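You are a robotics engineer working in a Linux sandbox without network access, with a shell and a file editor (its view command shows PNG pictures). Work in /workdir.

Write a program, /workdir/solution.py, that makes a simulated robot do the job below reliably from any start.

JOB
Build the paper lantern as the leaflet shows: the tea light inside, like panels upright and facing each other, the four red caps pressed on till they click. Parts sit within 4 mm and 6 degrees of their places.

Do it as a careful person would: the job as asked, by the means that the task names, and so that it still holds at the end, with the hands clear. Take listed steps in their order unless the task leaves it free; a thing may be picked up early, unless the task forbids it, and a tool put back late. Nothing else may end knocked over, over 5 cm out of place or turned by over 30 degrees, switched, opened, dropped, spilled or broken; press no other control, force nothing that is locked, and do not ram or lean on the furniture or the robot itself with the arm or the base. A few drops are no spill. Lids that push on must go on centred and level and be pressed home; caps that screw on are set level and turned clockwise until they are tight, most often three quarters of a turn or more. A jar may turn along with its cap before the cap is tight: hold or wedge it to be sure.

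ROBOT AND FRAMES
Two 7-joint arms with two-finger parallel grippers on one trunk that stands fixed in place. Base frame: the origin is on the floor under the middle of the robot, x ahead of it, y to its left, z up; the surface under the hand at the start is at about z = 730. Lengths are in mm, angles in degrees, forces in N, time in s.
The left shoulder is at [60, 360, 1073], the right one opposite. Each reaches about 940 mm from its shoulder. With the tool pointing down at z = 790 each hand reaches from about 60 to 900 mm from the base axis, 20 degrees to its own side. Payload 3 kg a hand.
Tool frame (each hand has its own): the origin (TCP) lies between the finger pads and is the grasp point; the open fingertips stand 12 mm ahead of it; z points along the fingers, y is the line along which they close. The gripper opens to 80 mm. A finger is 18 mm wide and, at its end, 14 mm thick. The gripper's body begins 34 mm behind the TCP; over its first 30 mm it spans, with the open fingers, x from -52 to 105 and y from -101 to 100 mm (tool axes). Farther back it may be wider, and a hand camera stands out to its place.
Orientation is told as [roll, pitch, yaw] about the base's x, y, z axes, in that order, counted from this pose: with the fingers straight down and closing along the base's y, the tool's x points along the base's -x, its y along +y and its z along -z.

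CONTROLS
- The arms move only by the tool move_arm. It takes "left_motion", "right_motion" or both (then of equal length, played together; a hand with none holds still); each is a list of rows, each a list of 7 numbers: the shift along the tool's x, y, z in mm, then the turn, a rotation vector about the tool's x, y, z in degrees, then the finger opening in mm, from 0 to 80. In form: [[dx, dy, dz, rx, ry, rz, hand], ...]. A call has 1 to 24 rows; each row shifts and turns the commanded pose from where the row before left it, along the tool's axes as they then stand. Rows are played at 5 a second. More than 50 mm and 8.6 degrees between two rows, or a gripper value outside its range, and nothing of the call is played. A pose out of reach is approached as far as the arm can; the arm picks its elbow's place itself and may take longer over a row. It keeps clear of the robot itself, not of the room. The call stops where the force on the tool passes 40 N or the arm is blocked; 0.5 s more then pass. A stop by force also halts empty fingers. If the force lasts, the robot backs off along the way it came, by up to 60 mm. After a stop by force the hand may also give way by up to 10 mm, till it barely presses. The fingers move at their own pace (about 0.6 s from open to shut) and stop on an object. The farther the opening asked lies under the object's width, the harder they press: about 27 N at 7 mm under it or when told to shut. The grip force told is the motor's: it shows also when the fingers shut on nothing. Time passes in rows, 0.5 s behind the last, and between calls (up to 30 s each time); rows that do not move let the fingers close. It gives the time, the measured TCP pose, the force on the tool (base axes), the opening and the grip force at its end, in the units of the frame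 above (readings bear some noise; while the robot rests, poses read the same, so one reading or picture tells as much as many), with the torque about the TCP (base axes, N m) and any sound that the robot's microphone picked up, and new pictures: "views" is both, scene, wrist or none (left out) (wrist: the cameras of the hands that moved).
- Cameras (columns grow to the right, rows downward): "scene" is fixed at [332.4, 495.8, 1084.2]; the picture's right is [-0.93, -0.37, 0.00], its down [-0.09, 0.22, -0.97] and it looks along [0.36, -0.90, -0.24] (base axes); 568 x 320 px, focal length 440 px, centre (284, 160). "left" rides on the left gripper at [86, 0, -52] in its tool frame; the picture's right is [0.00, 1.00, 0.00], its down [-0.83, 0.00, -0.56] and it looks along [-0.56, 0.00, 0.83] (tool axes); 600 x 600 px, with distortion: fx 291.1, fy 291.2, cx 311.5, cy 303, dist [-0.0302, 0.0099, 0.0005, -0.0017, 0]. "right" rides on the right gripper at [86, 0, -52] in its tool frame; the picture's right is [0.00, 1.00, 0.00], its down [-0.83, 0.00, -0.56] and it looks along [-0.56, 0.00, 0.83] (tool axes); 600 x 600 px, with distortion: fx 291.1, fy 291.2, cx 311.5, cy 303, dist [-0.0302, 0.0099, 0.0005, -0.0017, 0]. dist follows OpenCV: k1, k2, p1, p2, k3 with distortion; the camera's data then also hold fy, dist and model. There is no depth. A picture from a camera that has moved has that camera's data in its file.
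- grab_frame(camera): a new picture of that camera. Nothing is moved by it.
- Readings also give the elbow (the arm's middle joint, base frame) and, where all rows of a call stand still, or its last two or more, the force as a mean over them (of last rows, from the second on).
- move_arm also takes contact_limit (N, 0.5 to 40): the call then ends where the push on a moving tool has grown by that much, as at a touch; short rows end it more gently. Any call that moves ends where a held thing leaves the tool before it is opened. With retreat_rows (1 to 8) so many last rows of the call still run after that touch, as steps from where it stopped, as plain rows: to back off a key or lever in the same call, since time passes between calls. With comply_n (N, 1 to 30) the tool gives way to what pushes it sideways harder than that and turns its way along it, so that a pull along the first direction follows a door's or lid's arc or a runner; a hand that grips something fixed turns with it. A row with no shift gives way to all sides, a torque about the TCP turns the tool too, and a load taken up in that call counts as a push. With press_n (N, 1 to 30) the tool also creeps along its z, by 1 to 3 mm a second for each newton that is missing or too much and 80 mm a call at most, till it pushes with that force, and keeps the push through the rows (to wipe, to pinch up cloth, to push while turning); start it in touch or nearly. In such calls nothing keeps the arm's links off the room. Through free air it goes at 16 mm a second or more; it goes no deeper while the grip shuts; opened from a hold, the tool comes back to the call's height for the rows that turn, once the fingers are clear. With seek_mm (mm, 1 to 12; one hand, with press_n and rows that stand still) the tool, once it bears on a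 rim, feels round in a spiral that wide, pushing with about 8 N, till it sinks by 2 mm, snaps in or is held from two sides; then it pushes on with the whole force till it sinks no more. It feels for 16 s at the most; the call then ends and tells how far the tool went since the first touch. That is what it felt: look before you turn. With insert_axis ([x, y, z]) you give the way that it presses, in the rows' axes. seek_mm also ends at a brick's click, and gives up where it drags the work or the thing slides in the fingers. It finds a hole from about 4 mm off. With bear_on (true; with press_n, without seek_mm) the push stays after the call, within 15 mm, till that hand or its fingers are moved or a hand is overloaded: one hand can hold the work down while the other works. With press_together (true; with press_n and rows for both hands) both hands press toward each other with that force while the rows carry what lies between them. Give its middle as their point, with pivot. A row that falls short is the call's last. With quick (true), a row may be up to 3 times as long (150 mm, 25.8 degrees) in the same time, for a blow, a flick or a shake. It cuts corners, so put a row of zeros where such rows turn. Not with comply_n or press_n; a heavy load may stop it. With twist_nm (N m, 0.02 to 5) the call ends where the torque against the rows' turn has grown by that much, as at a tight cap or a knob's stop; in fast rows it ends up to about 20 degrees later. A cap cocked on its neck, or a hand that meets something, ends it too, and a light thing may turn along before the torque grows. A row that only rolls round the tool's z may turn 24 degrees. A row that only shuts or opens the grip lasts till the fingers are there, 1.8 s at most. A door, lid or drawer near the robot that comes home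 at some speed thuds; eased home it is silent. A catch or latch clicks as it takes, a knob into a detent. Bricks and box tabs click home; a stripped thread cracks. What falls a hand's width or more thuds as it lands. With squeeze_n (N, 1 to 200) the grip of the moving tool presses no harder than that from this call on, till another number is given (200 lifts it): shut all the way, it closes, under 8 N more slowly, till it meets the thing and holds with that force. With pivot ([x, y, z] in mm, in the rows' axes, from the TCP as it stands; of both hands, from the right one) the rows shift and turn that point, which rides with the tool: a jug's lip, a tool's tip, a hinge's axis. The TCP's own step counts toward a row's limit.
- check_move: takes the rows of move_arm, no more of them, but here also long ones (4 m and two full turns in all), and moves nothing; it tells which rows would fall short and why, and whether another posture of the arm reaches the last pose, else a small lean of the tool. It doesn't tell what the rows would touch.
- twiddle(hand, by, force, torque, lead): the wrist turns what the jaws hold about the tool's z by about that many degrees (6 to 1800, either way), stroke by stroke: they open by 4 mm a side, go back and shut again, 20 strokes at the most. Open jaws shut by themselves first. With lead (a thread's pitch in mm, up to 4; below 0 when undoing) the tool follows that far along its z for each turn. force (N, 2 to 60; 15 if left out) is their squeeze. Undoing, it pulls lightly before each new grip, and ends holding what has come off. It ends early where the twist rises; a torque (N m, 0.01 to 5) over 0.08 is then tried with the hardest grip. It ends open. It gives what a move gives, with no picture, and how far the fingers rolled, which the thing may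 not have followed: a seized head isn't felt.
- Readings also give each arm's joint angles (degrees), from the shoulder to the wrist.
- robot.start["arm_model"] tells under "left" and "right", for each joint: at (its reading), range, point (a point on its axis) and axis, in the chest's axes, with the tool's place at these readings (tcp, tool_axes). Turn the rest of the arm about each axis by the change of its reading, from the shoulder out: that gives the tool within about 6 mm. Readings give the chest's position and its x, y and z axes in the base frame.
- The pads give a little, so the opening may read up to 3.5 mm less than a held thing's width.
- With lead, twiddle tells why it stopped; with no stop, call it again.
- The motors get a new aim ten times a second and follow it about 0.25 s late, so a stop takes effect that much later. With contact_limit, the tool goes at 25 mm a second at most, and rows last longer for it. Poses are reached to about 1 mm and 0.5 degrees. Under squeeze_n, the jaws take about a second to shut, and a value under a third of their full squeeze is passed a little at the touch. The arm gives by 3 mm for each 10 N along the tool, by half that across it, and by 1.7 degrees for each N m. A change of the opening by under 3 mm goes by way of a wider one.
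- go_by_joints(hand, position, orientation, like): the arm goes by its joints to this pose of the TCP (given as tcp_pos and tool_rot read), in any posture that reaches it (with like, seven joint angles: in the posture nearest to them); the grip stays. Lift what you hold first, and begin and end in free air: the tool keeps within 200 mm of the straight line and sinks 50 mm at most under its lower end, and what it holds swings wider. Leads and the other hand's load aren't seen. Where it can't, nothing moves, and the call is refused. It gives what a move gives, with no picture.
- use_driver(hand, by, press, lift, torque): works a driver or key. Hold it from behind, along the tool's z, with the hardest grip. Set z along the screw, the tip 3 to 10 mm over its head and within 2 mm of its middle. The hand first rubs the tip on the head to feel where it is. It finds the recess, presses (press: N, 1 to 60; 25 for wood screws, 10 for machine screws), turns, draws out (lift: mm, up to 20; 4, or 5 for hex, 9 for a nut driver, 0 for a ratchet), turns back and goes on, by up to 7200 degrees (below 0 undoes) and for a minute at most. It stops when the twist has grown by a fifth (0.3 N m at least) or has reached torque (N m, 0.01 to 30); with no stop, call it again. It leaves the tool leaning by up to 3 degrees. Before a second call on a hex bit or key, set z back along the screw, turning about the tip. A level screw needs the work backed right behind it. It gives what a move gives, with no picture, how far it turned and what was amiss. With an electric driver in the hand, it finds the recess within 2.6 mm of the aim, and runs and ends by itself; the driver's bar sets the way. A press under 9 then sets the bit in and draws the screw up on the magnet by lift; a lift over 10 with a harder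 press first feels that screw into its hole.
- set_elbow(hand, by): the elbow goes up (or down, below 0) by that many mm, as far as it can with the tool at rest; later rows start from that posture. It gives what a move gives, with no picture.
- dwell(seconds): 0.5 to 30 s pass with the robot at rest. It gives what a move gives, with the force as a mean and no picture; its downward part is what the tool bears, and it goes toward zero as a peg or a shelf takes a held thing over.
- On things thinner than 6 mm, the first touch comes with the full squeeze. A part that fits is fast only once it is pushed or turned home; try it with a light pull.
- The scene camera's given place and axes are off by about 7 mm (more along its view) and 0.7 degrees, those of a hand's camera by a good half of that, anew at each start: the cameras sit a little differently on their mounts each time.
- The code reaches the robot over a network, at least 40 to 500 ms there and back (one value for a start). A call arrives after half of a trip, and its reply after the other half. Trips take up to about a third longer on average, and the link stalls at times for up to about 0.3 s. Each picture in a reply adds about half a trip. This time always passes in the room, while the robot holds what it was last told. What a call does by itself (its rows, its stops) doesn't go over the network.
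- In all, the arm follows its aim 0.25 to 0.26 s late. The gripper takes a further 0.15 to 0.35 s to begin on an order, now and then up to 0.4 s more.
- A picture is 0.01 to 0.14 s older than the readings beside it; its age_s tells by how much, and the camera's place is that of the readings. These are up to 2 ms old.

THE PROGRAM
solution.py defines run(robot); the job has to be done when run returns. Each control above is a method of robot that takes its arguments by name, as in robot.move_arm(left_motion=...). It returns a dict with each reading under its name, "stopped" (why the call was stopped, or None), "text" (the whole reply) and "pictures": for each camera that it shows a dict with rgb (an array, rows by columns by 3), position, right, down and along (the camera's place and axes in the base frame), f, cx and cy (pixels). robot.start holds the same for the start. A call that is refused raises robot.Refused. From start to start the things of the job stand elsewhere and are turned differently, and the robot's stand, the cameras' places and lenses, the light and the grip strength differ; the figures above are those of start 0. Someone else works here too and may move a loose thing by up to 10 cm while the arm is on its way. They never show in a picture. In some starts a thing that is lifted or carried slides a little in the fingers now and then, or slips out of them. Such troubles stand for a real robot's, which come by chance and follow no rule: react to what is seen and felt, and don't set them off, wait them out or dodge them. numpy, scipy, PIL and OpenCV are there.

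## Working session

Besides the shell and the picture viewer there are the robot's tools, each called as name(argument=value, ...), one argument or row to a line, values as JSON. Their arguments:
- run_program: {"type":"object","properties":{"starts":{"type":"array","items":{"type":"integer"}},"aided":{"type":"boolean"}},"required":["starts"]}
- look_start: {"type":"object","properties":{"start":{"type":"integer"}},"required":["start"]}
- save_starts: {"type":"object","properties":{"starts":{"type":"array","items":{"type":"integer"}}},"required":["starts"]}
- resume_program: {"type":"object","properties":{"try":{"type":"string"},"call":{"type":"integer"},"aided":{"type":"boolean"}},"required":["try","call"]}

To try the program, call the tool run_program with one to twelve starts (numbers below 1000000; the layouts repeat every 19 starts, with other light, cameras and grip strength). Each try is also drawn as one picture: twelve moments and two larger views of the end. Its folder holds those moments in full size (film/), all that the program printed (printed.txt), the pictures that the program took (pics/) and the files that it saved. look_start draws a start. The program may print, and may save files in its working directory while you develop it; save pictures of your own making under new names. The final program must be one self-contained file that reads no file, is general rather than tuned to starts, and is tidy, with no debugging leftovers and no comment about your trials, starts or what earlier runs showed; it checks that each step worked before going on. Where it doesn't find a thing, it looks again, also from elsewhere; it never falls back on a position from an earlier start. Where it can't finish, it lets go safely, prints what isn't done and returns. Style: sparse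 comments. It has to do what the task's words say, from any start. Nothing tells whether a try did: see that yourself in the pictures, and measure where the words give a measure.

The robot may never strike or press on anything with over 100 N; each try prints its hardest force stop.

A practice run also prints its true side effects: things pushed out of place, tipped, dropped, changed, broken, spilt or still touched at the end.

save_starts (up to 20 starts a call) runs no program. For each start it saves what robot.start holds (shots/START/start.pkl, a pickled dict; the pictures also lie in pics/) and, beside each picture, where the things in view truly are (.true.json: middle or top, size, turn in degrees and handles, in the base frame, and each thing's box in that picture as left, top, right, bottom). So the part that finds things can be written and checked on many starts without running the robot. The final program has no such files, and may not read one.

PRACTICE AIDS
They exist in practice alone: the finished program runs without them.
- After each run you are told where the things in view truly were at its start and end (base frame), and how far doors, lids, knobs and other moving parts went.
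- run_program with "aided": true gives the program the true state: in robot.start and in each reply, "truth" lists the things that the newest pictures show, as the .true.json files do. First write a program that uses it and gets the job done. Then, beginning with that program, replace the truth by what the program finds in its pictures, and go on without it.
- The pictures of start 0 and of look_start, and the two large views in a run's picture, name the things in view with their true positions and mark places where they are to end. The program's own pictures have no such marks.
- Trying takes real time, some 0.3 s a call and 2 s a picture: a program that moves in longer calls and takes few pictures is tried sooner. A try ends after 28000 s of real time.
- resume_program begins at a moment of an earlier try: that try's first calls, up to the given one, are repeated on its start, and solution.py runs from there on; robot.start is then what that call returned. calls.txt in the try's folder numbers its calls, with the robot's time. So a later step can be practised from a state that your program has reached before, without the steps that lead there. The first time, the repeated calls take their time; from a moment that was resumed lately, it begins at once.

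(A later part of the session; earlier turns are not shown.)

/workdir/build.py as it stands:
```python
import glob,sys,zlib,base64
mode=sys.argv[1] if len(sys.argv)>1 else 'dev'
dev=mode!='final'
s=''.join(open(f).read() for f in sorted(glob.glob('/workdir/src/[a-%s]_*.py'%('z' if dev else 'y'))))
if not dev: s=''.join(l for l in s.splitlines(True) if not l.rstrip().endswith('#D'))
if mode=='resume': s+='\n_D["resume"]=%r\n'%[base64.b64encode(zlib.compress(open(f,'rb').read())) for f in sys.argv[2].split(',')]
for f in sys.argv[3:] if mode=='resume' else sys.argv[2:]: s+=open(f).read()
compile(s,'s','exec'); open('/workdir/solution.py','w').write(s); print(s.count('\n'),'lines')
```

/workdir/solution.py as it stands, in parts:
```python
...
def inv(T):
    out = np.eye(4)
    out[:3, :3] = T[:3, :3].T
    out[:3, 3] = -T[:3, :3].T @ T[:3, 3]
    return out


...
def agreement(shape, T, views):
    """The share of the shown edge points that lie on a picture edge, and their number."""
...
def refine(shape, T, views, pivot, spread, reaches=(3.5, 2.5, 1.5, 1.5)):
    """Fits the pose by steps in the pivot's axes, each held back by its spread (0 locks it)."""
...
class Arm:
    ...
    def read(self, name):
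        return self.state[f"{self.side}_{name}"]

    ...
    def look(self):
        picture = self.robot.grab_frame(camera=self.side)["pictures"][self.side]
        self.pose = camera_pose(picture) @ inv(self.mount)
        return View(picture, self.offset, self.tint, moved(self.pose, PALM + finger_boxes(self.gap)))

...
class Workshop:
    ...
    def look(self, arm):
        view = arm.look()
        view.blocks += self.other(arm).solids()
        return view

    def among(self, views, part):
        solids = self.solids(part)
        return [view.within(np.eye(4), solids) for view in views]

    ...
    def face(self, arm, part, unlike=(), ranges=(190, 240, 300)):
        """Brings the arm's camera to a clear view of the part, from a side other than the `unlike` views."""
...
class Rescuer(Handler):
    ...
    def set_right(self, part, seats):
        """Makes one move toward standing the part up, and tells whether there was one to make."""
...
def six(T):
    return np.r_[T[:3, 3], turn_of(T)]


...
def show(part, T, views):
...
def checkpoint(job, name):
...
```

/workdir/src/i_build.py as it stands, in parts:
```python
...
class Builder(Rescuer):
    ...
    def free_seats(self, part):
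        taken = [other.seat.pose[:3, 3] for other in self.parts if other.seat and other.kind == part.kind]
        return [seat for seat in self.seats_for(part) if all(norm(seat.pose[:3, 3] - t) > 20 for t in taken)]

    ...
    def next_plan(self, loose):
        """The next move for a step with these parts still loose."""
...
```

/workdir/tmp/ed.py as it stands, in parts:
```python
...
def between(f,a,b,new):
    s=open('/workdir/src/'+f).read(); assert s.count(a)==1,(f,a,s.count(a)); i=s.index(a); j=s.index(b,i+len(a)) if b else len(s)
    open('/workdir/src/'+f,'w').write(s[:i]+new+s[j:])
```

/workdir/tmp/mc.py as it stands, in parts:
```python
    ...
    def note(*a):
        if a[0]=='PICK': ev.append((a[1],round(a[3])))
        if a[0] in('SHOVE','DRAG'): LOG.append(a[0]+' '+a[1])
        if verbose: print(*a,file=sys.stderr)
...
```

resume_program(
  try="040_start56",
  call=285,
)

```text
start 56: the program ran to its end; ended at 962 s after 259 calls; force stops 0; side effects: none; picture: runs/041_start56/film.png
truly, at the start (base frame, mm): battery tea light middle [515.0, -187.0, 748.0], turned -17.0 degrees; lantern post middle [647.0, -35.0, 813.0], turned -90.0 degrees; lantern post middle [699.0, -35.0, 813.0], turned -90.0 degrees; lantern post middle [751.0, -35.0, 813.0], turned -90.0 degrees; lantern post middle [803.0, -35.0, 813.0], turned -90.0 degrees; red blossom paper panel middle [631.0, 85.0, 793.0], turned -90.0 degrees; red blossom paper panel middle [747.0, 85.0, 793.0], turned -90.0 degrees; blue wave paper panel middle [689.0, 85.0, 793.0], turned -90.0 degrees; blue wave paper panel middle [805.0, 85.0, 793.0], turned -90.0 degrees; lantern top frame middle [725.0, -440.0, 755.0], turned -90.0 degrees; red lantern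 cap middle [655.0, -289.0, 748.0], turned 45.0 degrees; red lantern cap middle [809.0, -73.0, 748.0], turned -10.0 degrees; red lantern cap middle [585.0, -309.0, 748.0], turned 22.0 degrees; red lantern cap middle [668.0, -80.0, 748.0], turned -109.0 degrees
truly, at the end (base frame, mm): battery tea light middle [754.0, -180.0, 783.0], turned -19.0 degrees; lantern post middle [807.0, -128.0, 819.0], turned -90.0 degrees; lantern post middle [703.0, -127.0, 819.0], turned 0.0 degrees; lantern post middle [806.0, -232.0, 819.0], turned -90.0 degrees; lantern post middle [703.0, -232.0, 819.0], turned 90.0 degrees; red blossom paper panel middle [703.0, -179.0, 819.0], turned -90.0 degrees; red blossom paper panel middle [807.0, -180.0, 819.0], turned -90.0 degrees; blue wave paper panel middle [754.0, -232.0, 819.0], turned -180.0 degrees; blue wave paper panel middle [755.0, -127.0, 819.0], turned 180.0 degrees; lantern top frame middle [754.0, -180.0, 879.0], turned 0.0 degrees; red lantern cap middle [703.0, -232.0, 893.0], turned 45.0 degrees; red lantern cap middle [703.0, -128.0, 893.0], turned -85.0 degrees; red lantern cap middle [806.0, -232.0, 893.0], turned 36.0 degrees; red lantern cap middle [807.0, -128.0, 893.0], turned -19.0 degrees
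undone []
```

```bash
cd /workdir && grep -v "check:" runs/041_start56/log.txt | head -12 | cut -c1-170
```

```text
0 0s resume 285 0.66
294 533s search blossom panel (807.2 -179.8 818.7) (-0.0 -0.0 1.0) 0.80 [[0.80 180] [0.80 0] [0.31 165] [0.30 144] [0.30 36]]
294 533s cover -0.01
294 533s top 0.93 0.00
294 533s ACCEPT blossom panel (-1.0 -0.4 -0.0 -0.3 -0.0 -0.1)
295 533s PICK wave panel right 2.29 (690.7 85.7 839.2 0.2 1.4 89.3) 17 (754.7 -230.8 865.3 0.0 -0.0 0.2)
298 542s refit wave panel (0.3 0.1 -0.1 0.7 0.0 -0.0) 0.78
305 554s gripped 3.40 [-1.80 0.20 0.00]
314 573s base seen 0.81 43
314 573s hold wave panel (-0.2 0.1 -1.8 0.0 0.9 0.1) 0.86 0.86 3.40
319 579s aligned (-0.0 0.1 113.7 -0.0 -0.2 -0.1) [-0.50 -0.10 -0.80]
320 582s sunk (-0.0 -0.1 92.6 -0.0 -0.2 -0.1) [0.60 1.30 0.60]
```

resume_program(
  try="040_start56",
  call=356,
)

```text
start 56: the program ran to its end; ended at 4219 s after 1867 calls; force stops 0; side effects: none; picture: runs/042_start56/film.png
truly, at the start (base frame, mm): battery tea light middle [515.0, -187.0, 748.0], turned -17.0 degrees; lantern post middle [647.0, -35.0, 813.0], turned -90.0 degrees; lantern post middle [699.0, -35.0, 813.0], turned -90.0 degrees; lantern post middle [751.0, -35.0, 813.0], turned -90.0 degrees; lantern post middle [803.0, -35.0, 813.0], turned -90.0 degrees; red blossom paper panel middle [631.0, 85.0, 793.0], turned -90.0 degrees; red blossom paper panel middle [747.0, 85.0, 793.0], turned -90.0 degrees; blue wave paper panel middle [689.0, 85.0, 793.0], turned -90.0 degrees; blue wave paper panel middle [805.0, 85.0, 793.0], turned -90.0 degrees; lantern top frame middle [725.0, -440.0, 755.0], turned -90.0 degrees; red lantern cap middle [655.0, -289.0, 748.0], turned 45.0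 degrees; red lantern cap middle [809.0, -73.0, 748.0], turned -10.0 degrees; red lantern cap middle [585.0, -309.0, 748.0], turned 22.0 degrees; red lantern cap middle [668.0, -80.0, 748.0], turned -109.0 degrees
truly, at the end (base frame, mm): lantern post middle [647.0, -34.0, 813.0], turned 0.0 degrees; lantern post middle [704.0, -126.0, 819.0], turned -1.0 degrees; lantern post middle [807.0, -231.0, 819.0], turned 180.0 degrees; lantern post middle [703.0, -230.0, 819.0], turned 90.0 degrees; red blossom paper panel middle [704.0, -178.0, 819.0], turned -91.0 degrees; red blossom paper panel middle [853.0, -171.0, 759.0], turned -15.0 degrees; blue wave paper panel middle [691.0, 85.0, 793.0], turned -90.0 degrees; blue wave paper panel middle [807.0, 85.0, 793.0], turned -90.0 degrees; lantern top frame middle [725.0, -440.0, 755.0], turned -90.0 degrees; red lantern cap middle [655.0, -289.0, 748.0], turned 45.0 degrees; red lantern cap middle [610.0, -160.0, 748.0], turned -85.0 degrees; red lantern cap middle [585.0, -309.0, 748.0], turned 22.0 degrees; red lantern cap middle [542.0, -391.0, 739.0], turned 1.0 degrees
the base is not where it was
the blossom panel is not where it was
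the post did not go in
the post did not go in
the post did not go in
the post did not go in
the base is not where it was
the base is not where it was
the post did not go in
the post did not go in
Not finished: the post did not go in
undone ['the posts', 'the blossom panels', 'the wave panels', 'the top frame', 'the caps']
```

resume_program(
  try="040_start67",
  call=298,
)

```text
start 67: the program ran to its end; ended at 835 s after 231 calls; force stops 0; side effects: none; picture: runs/043_start67/film.png
truly, at the start (base frame, mm): battery tea light middle [492.0, -13.0, 753.0], turned -41.0 degrees; lantern post middle [597.0, -35.0, 813.0], turned -90.0 degrees; lantern post middle [649.0, -35.0, 813.0], turned -90.0 degrees; lantern post middle [701.0, -35.0, 813.0], turned -90.0 degrees; lantern post middle [753.0, -35.0, 813.0], turned -90.0 degrees; red blossom paper panel middle [581.0, 85.0, 793.0], turned -90.0 degrees; red blossom paper panel middle [697.0, 85.0, 793.0], turned -90.0 degrees; blue wave paper panel middle [639.0, 85.0, 793.0], turned -90.0 degrees; blue wave paper panel middle [755.0, 85.0, 793.0], turned -90.0 degrees; lantern top frame middle [675.0, -440.0, 755.0], turned -90.0 degrees; red lantern cap middle [761.0, -291.0, 748.0], turned 157.0 degrees; red lantern cap middle [469.0, -125.0, 739.0], turned 47.0 degrees; red lantern cap middle [536.0, -163.0, 748.0], turned -40.0 degrees; red lantern cap middle [584.0, -357.0, 748.0], turned -60.0 degrees; lantern base middle [705.0, -180.0, 755.0], turned -90.0 degrees
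truly, at the end (base frame, mm): lantern post middle [652.0, -127.0, 819.0], turned 0.0 degrees; lantern post middle [757.0, -127.0, 819.0], turned -90.0 degrees; lantern post middle [653.0, -231.0, 819.0], turned -90.0 degrees; lantern post middle [757.0, -231.0, 819.0], turned -90.0 degrees; red blossom paper panel middle [757.0, -179.0, 819.0], turned -90.0 degrees; red blossom paper panel middle [653.0, -179.0, 819.0], turned -89.0 degrees; blue wave paper panel middle [705.0, -231.0, 819.0], turned -180.0 degrees; blue wave paper panel middle [704.0, -127.0, 819.0], turned 0.0 degrees; lantern top frame middle [704.0, -180.0, 879.0], turned 0.0 degrees; red lantern cap middle [653.0, -231.0, 893.0], turned 97.0 degrees; red lantern cap middle [652.0, -127.0, 893.0], turned 34.0 degrees; red lantern cap middle [757.0, -231.0, 893.0], turned -43.0 degrees; red lantern cap middle [757.0, -127.0, 893.0], turned -46.0 degrees
undone []
```

```bash
cd /workdir && ls runs | tail -4 && grep -v "check:\|reply:" runs/042_start56/log.txt | grep "inspect\|TROUBLE\|PICK\|ACCEPT\|SHOVE\|DRAG\|PRY\|LEFT" | cut -c1-150 | head -70
```

```text
040_start77
041_start56
042_start56
043_start67
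359 655s inspect 1 (0.5 0.6 -0.4 0.6 -0.5 0.2) [0.28 154]
362 659s inspect 2 (0.4 -0.8 -0.0 -0.2 -0.5 1.4) [0.24 278]
366 668s inspect 3 (0.6 0.2 -0.4 0.2 -0.7 1.8) [0.22 408]
369 672s inspect 1 (-0.5 -1.0 1.2 -0.1 0.2 1.2) [0.67 93]
372 678s inspect 1 (-0.1 0.5 -0.3 0.0 -0.0 -0.8) [0.35 125]
375 682s inspect 2 (-0.0 0.3 1.0 0.5 -0.0 -0.8) [0.29 224]
378 688s inspect 3 (0.1 -0.3 1.4 -0.1 -0.0 -0.2) [0.24 349]
381 693s inspect 1 (0.7 0.5 -0.4 -0.2 -0.6 0.1) [0.53 140]
474 916s DRAG post right 0 (695.3 -70.8 773.2 -5.0 -29.8 169.1) (624.0 -95.2 773.2 4.4 -29.9 187.1)
502 977s inspect 1 (-0.2 -0.8 -1.2 -0.3 -0.2 0.1) [0.78 90]
505 981s inspect 1 (1.0 0.0 0.4 0.2 -1.2 -0.3) [0.54 130]
508 993s DRAG post right 0 (689.9 -76.8 772.9 -4.4 -44.8 173.1) (553.3 -147.4 772.9 14.2 -42.8 197.1)
541 1064s inspect 1 (-0.1 -1.0 -1.4 -0.3 -0.3 -0.5) [0.82 90]
544 1069s inspect 1 (0.0 -0.2 0.3 0.2 -0.1 0.8) [0.48 144]
547 1082s DRAG post right 80 (739.8 -76.9 770.5 1.2 -0.1 86.2) (719.9 -76.9 770.5 1.2 0.2 98.2)
574 1137s inspect 1 (-0.6 -1.0 -1.1 -0.4 -0.1 -0.9) [0.75 89]
577 1142s inspect 1 (0.5 0.2 -0.1 -0.1 -0.8 0.5) [0.59 134]
580 1156s DRAG post right 0 (681.1 -73.5 773.5 3.4 -29.8 184.4) (621.1 -93.5 773.5 3.4 -29.8 184.4)
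629 1266s inspect 1 (0.3 -1.2 -0.9 -0.1 -0.6 -0.7) [0.83 130]
633 1275s inspect 1 (0.6 0.3 -0.1 -0.2 -0.4 -0.1) [0.48 143]
636 1284s DRAG post right 0 (677.1 -82.8 772.1 -14.0 -0.1 90.6) (618.3 -107.8 772.1 -13.9 -1.6 96.6)
663 1337s inspect 1 (-0.2 -0.8 -1.1 -0.2 -0.2 -0.4) [0.78 90]
666 1341s inspect 1 (0.5 0.5 -0.4 -0.1 -0.6 0.2) [0.55 134]
676 1374s DRAG post left 0 (677.2 -77.8 772.1 -0.4 -14.7 -180.3) (607.7 -102.3 772.1 1.1 -14.7 -174.3)
707 1443s inspect 1 (-0.0 -1.0 -1.3 -0.3 -0.2 -0.5) [0.76 89]
710 1447s inspect 1 (0.9 0.9 -0.8 -0.2 -1.1 0.0) [0.66 133]
713 1459s DRAG post right 0 (674.9 -72.1 773.3 0.5 -29.8 179.7) (615.3 -101.8 773.3 6.7 -29.1 191.7)
740 1513s inspect 1 (-0.1 -1.0 -1.3 -0.4 -0.2 -0.5) [0.72 89]
743 1517s inspect 1 (1.4 1.1 -1.7 -0.4 -1.2 -1.0) [0.60 130]
748 1536s DRAG post left 0 (670.5 -79.9 770.2 0.0 0.3 -90.8) (612.0 -99.8 770.2 -0.0 0.3 -78.8)
777 1596s inspect 1 (-0.2 -1.2 -0.9 -0.6 -0.1 -0.6) [0.73 91]
780 1600s inspect 1 (1.1 0.7 -1.4 -0.3 -0.5 -0.9) [0.50 135]
783 1610s DRAG post right 0 (650.2 -74.5 770.3 -0.6 -0.1 90.1) (600.2 -89.6 770.3 -0.6 -0.2 96.1)
810 1667s inspect 1 (-0.4 -0.9 -0.7 -0.3 -0.1 -0.3) [0.75 89]
813 1671s inspect 1 (1.1 1.0 -1.4 -0.2 -0.8 -0.4) [0.49 136]
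814 1671s PICK post right 172.73 (643.7 -85.7 756.5 4.3 -34.8 7.2) 26 (806.4 -239.1 834.3 55.0 -0.2 -90.2)
828 1698s TROUBLE the base is not where it was
846 1732s LEFT post (0.2 -0.8 0.7 -0.4 0.0 0.1) True
859 1759s inspect 1 (-1.0 -1.1 0.4 -0.3 0.4 -0.2) [0.36 130]
862 1763s inspect 2 (-1.5 0.8 0.0 0.5 0.4 1.3) [0.38 284]
865 1768s inspect 3 (-1.5 0.8 0.5 0.4 0.6 0.8) [0.40 438]
868 1774s inspect 1 (0.2 -0.8 0.2 -0.6 0.1 -0.0) [0.47 144]
877 1789s ACCEPT post (-2.6 -1.2 0.2 -0.0 -0.4 -1.1)
878 1789s PICK post right 55.11 (730.5 -230.8 845.1 -1.3 10.7 0.3) 33 (809.6 -230.5 860.3 55.0 -0.4 -90.4)
967 1979s LEFT post (0.2 -2.2 0.1 -0.3 -0.0 0.1) True
970 1985s inspect 1 (0.1 0.6 -0.0 0.2 0.7 1.2) [0.76 155]
973 1990s inspect 1 (-0.0 0.1 -0.9 -0.2 -0.5 0.1) [0.82 154]
976 1993s inspect 1 (-0.9 -0.9 -0.4 -0.2 0.4 -1.0) [0.39 134]
979 1998s inspect 2 (-1.9 -1.1 0.4 0.5 0.9 -0.6) [0.52 296]
980 1998s PICK blossom panel right 4.70 (802.6 -178.6 864.7 -0.0 -3.4 89.9) 17 (630.4 86.5 839.3 0.0 -0.0 89.8)
984 2007s TROUBLE the blossom panel is not where it was
1019 2085s inspect 1 (-0.2 0.6 0.1 0.3 0.7 1.5) [0.73 155]
1022 2088s inspect 1 (-0.2 -0.5 0.8 0.1 0.0 0.4) [0.79 153]
1025 2094s inspect 1 (-1.0 -1.0 0.1 -0.3 0.6 -0.4) [0.41 137]
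1028 2098s inspect 2 (-1.3 -1.1 0.4 0.3 0.7 -0.4) [0.46 294]
1032 2118s SHOVE cap right 285.00 11 0 (608.6 -87.9 766.2 3.9 -14.5 15.0) False
1062 2192s SHOVE cap right 225.00 11 4 (627.9 -99.9 767.2 21.2 -21.2 45.0) False
1079 2240s SHOVE cap right 210.00 6 0 (624.1 -121.4 757.3 -0.0 0.0 210.0) False
1095 2281s SHOVE cap right 270.00 6 0 (541.6 -146.2 741.3 -0.0 -0.0 -0.0) True
1114 2328s SHOVE cap right 270.00 14 0 (542.8 -205.1 741.3 -0.0 -0.0 -0.0) True
1134 2383s SHOVE cap right 270.00 2 0 (542.5 -342.7 741.3 -0.0 -0.0 -0.0) True
1151 2409s PICK post right 5.70 (646.8 -33.6 854.9 0.4 -0.0 -0.0) 33 (810.4 -126.5 860.3 -0.0 -0.0 -0.4)
1352 2710s TROUBLE the post did not go in
1368 2735s LEFT post (-0.3 -0.2 -0.1 -0.1 0.2 0.4) True
1382 2788s PICK post right 3.98 (647.1 -33.6 854.2 -0.1 0.2 0.3) 33 (807.2 -127.3 860.3 -0.0 -0.0 -0.6)
1505 2978s TROUBLE the post did not go in
1517 2998s LEFT post (0.3 0.1 0.1 -0.1 0.2 0.1) True
1531 3050s PICK post right 4.62 (647.7 -33.4 854.4 -0.0 0.2 -0.1) 33 (808.2 -126.2 860.3 -0.0 -0.0 -0.5)
1655 3234s TROUBLE the post did not go in
1670 3257s LEFT post (0.5 -0.5 0.4 -0.0 0.0 -0.0) True
```

View /workdir/runs/042_start56/film.png

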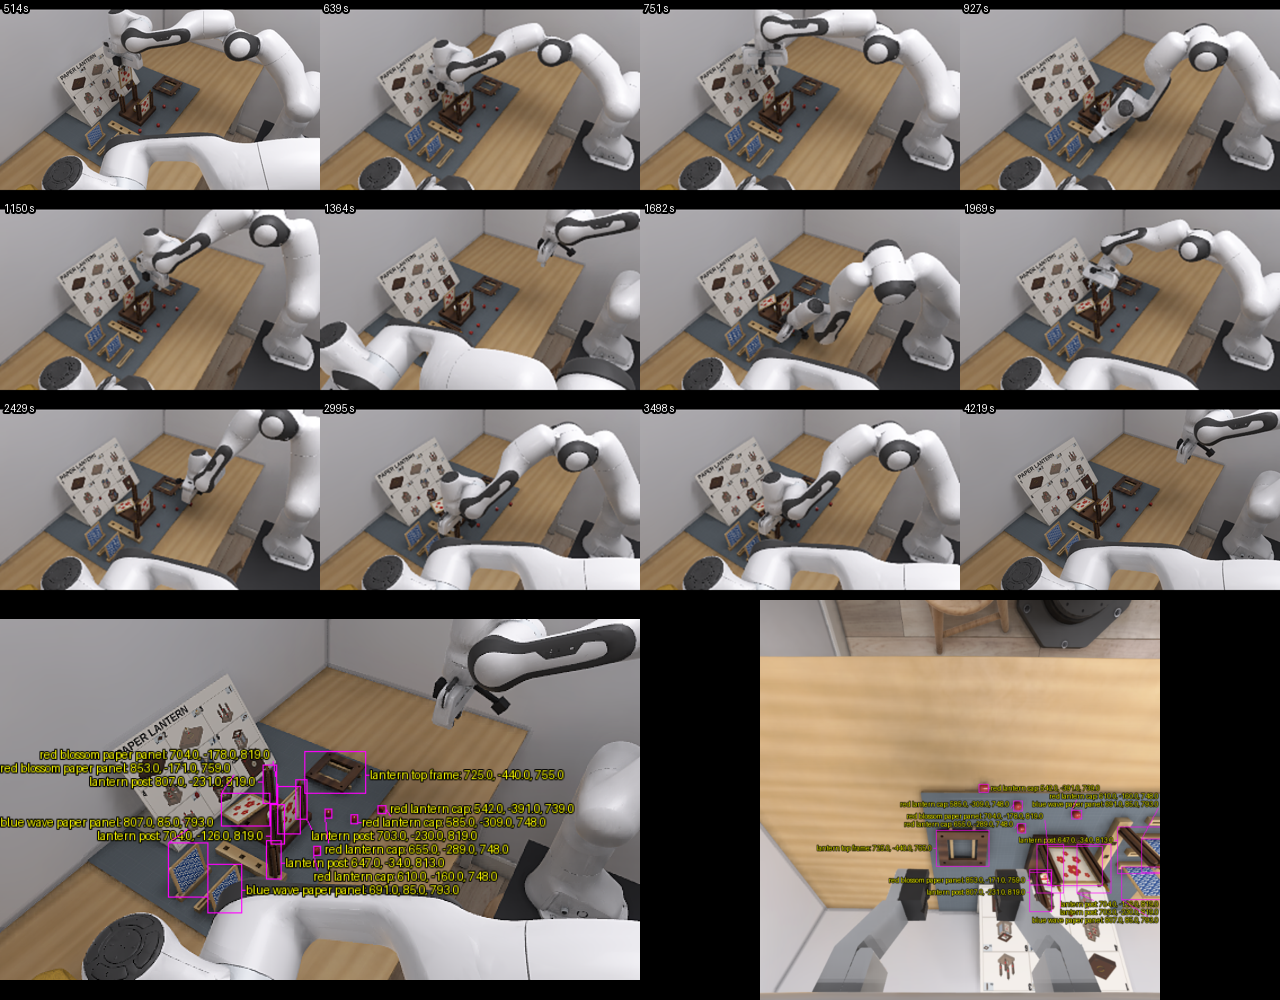

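```bash
cd /workdir && cat > tmp/p44.py <<'EOF'
exec(open('/workdir/tmp/ed.py').read())
between('i_build.py','''        for post in self.posts:
            views, seen = [], post.seat is None''','''        self.disturbed = False

''','''        for post in [post for post in self.posts if post.seat]:
            views, quality = [], 0.0
            while quality < 0.45 and len(views) < 3 and self.face(self.right, post, views):
                views.append(self.look(self.right))
                clear = self.among(views, post)
                pose = refine(post.shape, post.pose, clear, post.pose, (2, 2, 2, 2, 2, 2))
                quality = agreement(post.shape, pose, clear)[0]
                note("inspect", len(views), six(inv(post.pose) @ pose), quality)  #D
            if views and quality < 0.32:
                post.seat, post.lost = None, True
''')
between('i_build.py','''        for part in self.parts:
            holes = self.free_seats(part)''','''        plan = self.next_plan(loose)''','''        too_early = [part for part in inside if part not in loose]
        for part in too_early + [part for part in self.parts if part.seat is None and part.fallen]:
            if self.set_right(part, self.free_seats(part) if part in loose and part.kind == "post" else []):
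                return
''')
EOF
python3 tmp/p44.py && sed -n 88,190p src/i_build.py && python3 build.py final && awk 'length>120' solution.py | wc -l && grep -c "note(\|checkpoint(\|show(" solution.py; python3 -m pyflakes solution.py 2>&1 | head; cp -r src tmp/src_044; cp solution.py tmp/final_044.py; (timeout 100 python3 tmp/mc.py 4 7 1)
```

```text
            rests = [rest for rest in self.rests(part) if norm(rest.pose[:3, 3] - part.pose[:3, 3]) > 20
                     and any(plan_move(self.right, part.posed(rest.pose), seat, solids, 30) for seat in seats)]
            plan = self.plan(part, rests)
            if plan:
                return plan
        return None

    def recover(self, part):
        """Finds a lost part. If it has dropped right into a place of its own, it stays there."""
        seats, last = self.free_seats(part) if part in self.loose() else [], part.pose
        for seat in seats:
            if part.lost and last is not None and part.beside(seat.pose) < 40:
                part.pose = seat.pose
                if not self.examine(part, SURE + 0.1):
                    part.pose = last
        if part.lost:
            self.find(part)
        for seat in seats:
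            sunk = abs(part.middle[2] - part.posed(seat.pose).middle[2]) < 2.5
            if sunk and all(np.less(part.miss(seat.pose), (5 if part.kind == "panel" else 3.5, 5))):
                note("ACCEPT", part.name, six(inv(seat.pose) @ part.pose))  #D
                part.seat = seat

    def inspect_posts(self):
        """Looks whether the posts still stand, as a panel or the frame may draw them out when it is lifted."""
        self.park(self.left)
        for post in [post for post in self.posts if post.seat]:
            views, quality = [], 0.0
            while quality < 0.45 and len(views) < 3 and self.face(self.right, post, views):
                views.append(self.look(self.right))
                clear = self.among(views, post)
                pose = refine(post.shape, post.pose, clear, post.pose, (2, 2, 2, 2, 2, 2))
                quality = agreement(post.shape, pose, clear)[0]
                note("inspect", len(views), six(inv(post.pose) @ pose), quality)  #D
            if views and quality < 0.32:
                post.seat, post.lost = None, True
        self.disturbed = False

    def advance(self):
        """Makes one move: finds what is lost, sets right what has fallen, else goes on with the step."""
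        for part in self.parts:
            if part.kind == "panel" and part.seat and not self.flanked(part):
                part.seat, part.lost = None, True
            if part.lost:
                return self.recover(part)
        if self.disturbed and not self.frame.seat:
            return self.inspect_posts()
        loose = self.loose()
        inside = [part for part in (*self.panels, self.frame) if not part.seat and part.beside(self.base.pose) < 70]
        self.disturbed = bool(inside)
        too_early = [part for part in inside if part not in loose]
        for part in too_early + [part for part in self.parts if part.seat is None and part.fallen]:
            if self.set_right(part, self.free_seats(part) if part in loose and part.kind == "post" else []):
                return
        plan = self.next_plan(loose)
        if plan:
            self.carry_out(plan)
        elif not any(map(self.loosen, loose)):
            loose[0].lost = True
            raise Trouble(f"the {loose[0].name} cannot be gripped where it is")

    def free_hands(self):
        for arm in (self.right, self.left):
            if arm.load:
                self.set_aside(arm)

    def press_home(self, cap):
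        """Presses a cap that sits on its pin from above, with shut fingers."""
        arm, solids = self.right, self.solids(cap)
        options = [s for tilt in TILTS[:9] for s in stances(arm, cap, cap.pose, at(0, 0, 34) @ down(0, tilt), 30)]
        stance = roomiest(arm, sorted(options, key=lambda s: s.cost), 0, solids, 200)
        if stance and self.travel(arm, raised(stance.tool, 25), 0):
            arm.go(stance.tool, pace=5.0, contact_limit=3)
            self.click(arm, cap, (5, 9, 13))
            arm.rise(30)

    def build(self):
        troubles = collections.Counter()
        for _ in range(200):
            if not self.loose():
                break
            try:
                self.advance()
            except Trouble as trouble:
                print(trouble)
                note("TROUBLE", trouble)  #D
                troubles[str(trouble)] += 1
                self.free_hands()
                if troubles[str(trouble)] > 5:
                    raise
            checkpoint(self, "")  #D
        for cap in 2 * self.caps:
            if not cap.clicked:
                self.press_home(cap)

    def undone(self):
        if not hasattr(self, "caps"):
            return ["everything"]
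        left = [name for name, parts in self.steps().items() if not parts or any(p.seat is None for p in parts)]
        return left or ["the click of a cap"] * any(not cap.clicked for cap in self.caps)

    def stand_down(self):
        for action in (self.free_hands, lambda: self.park(self.left), lambda: self.park(self.right)):
2199 lines
0
0
python3.13: No module named pyflakes
4 ok 14 ('cap', 25) 10 
5 ok 15 ('wave panel', 49) 9 
6 ok 15 ('wave panel', 36) 15 
```

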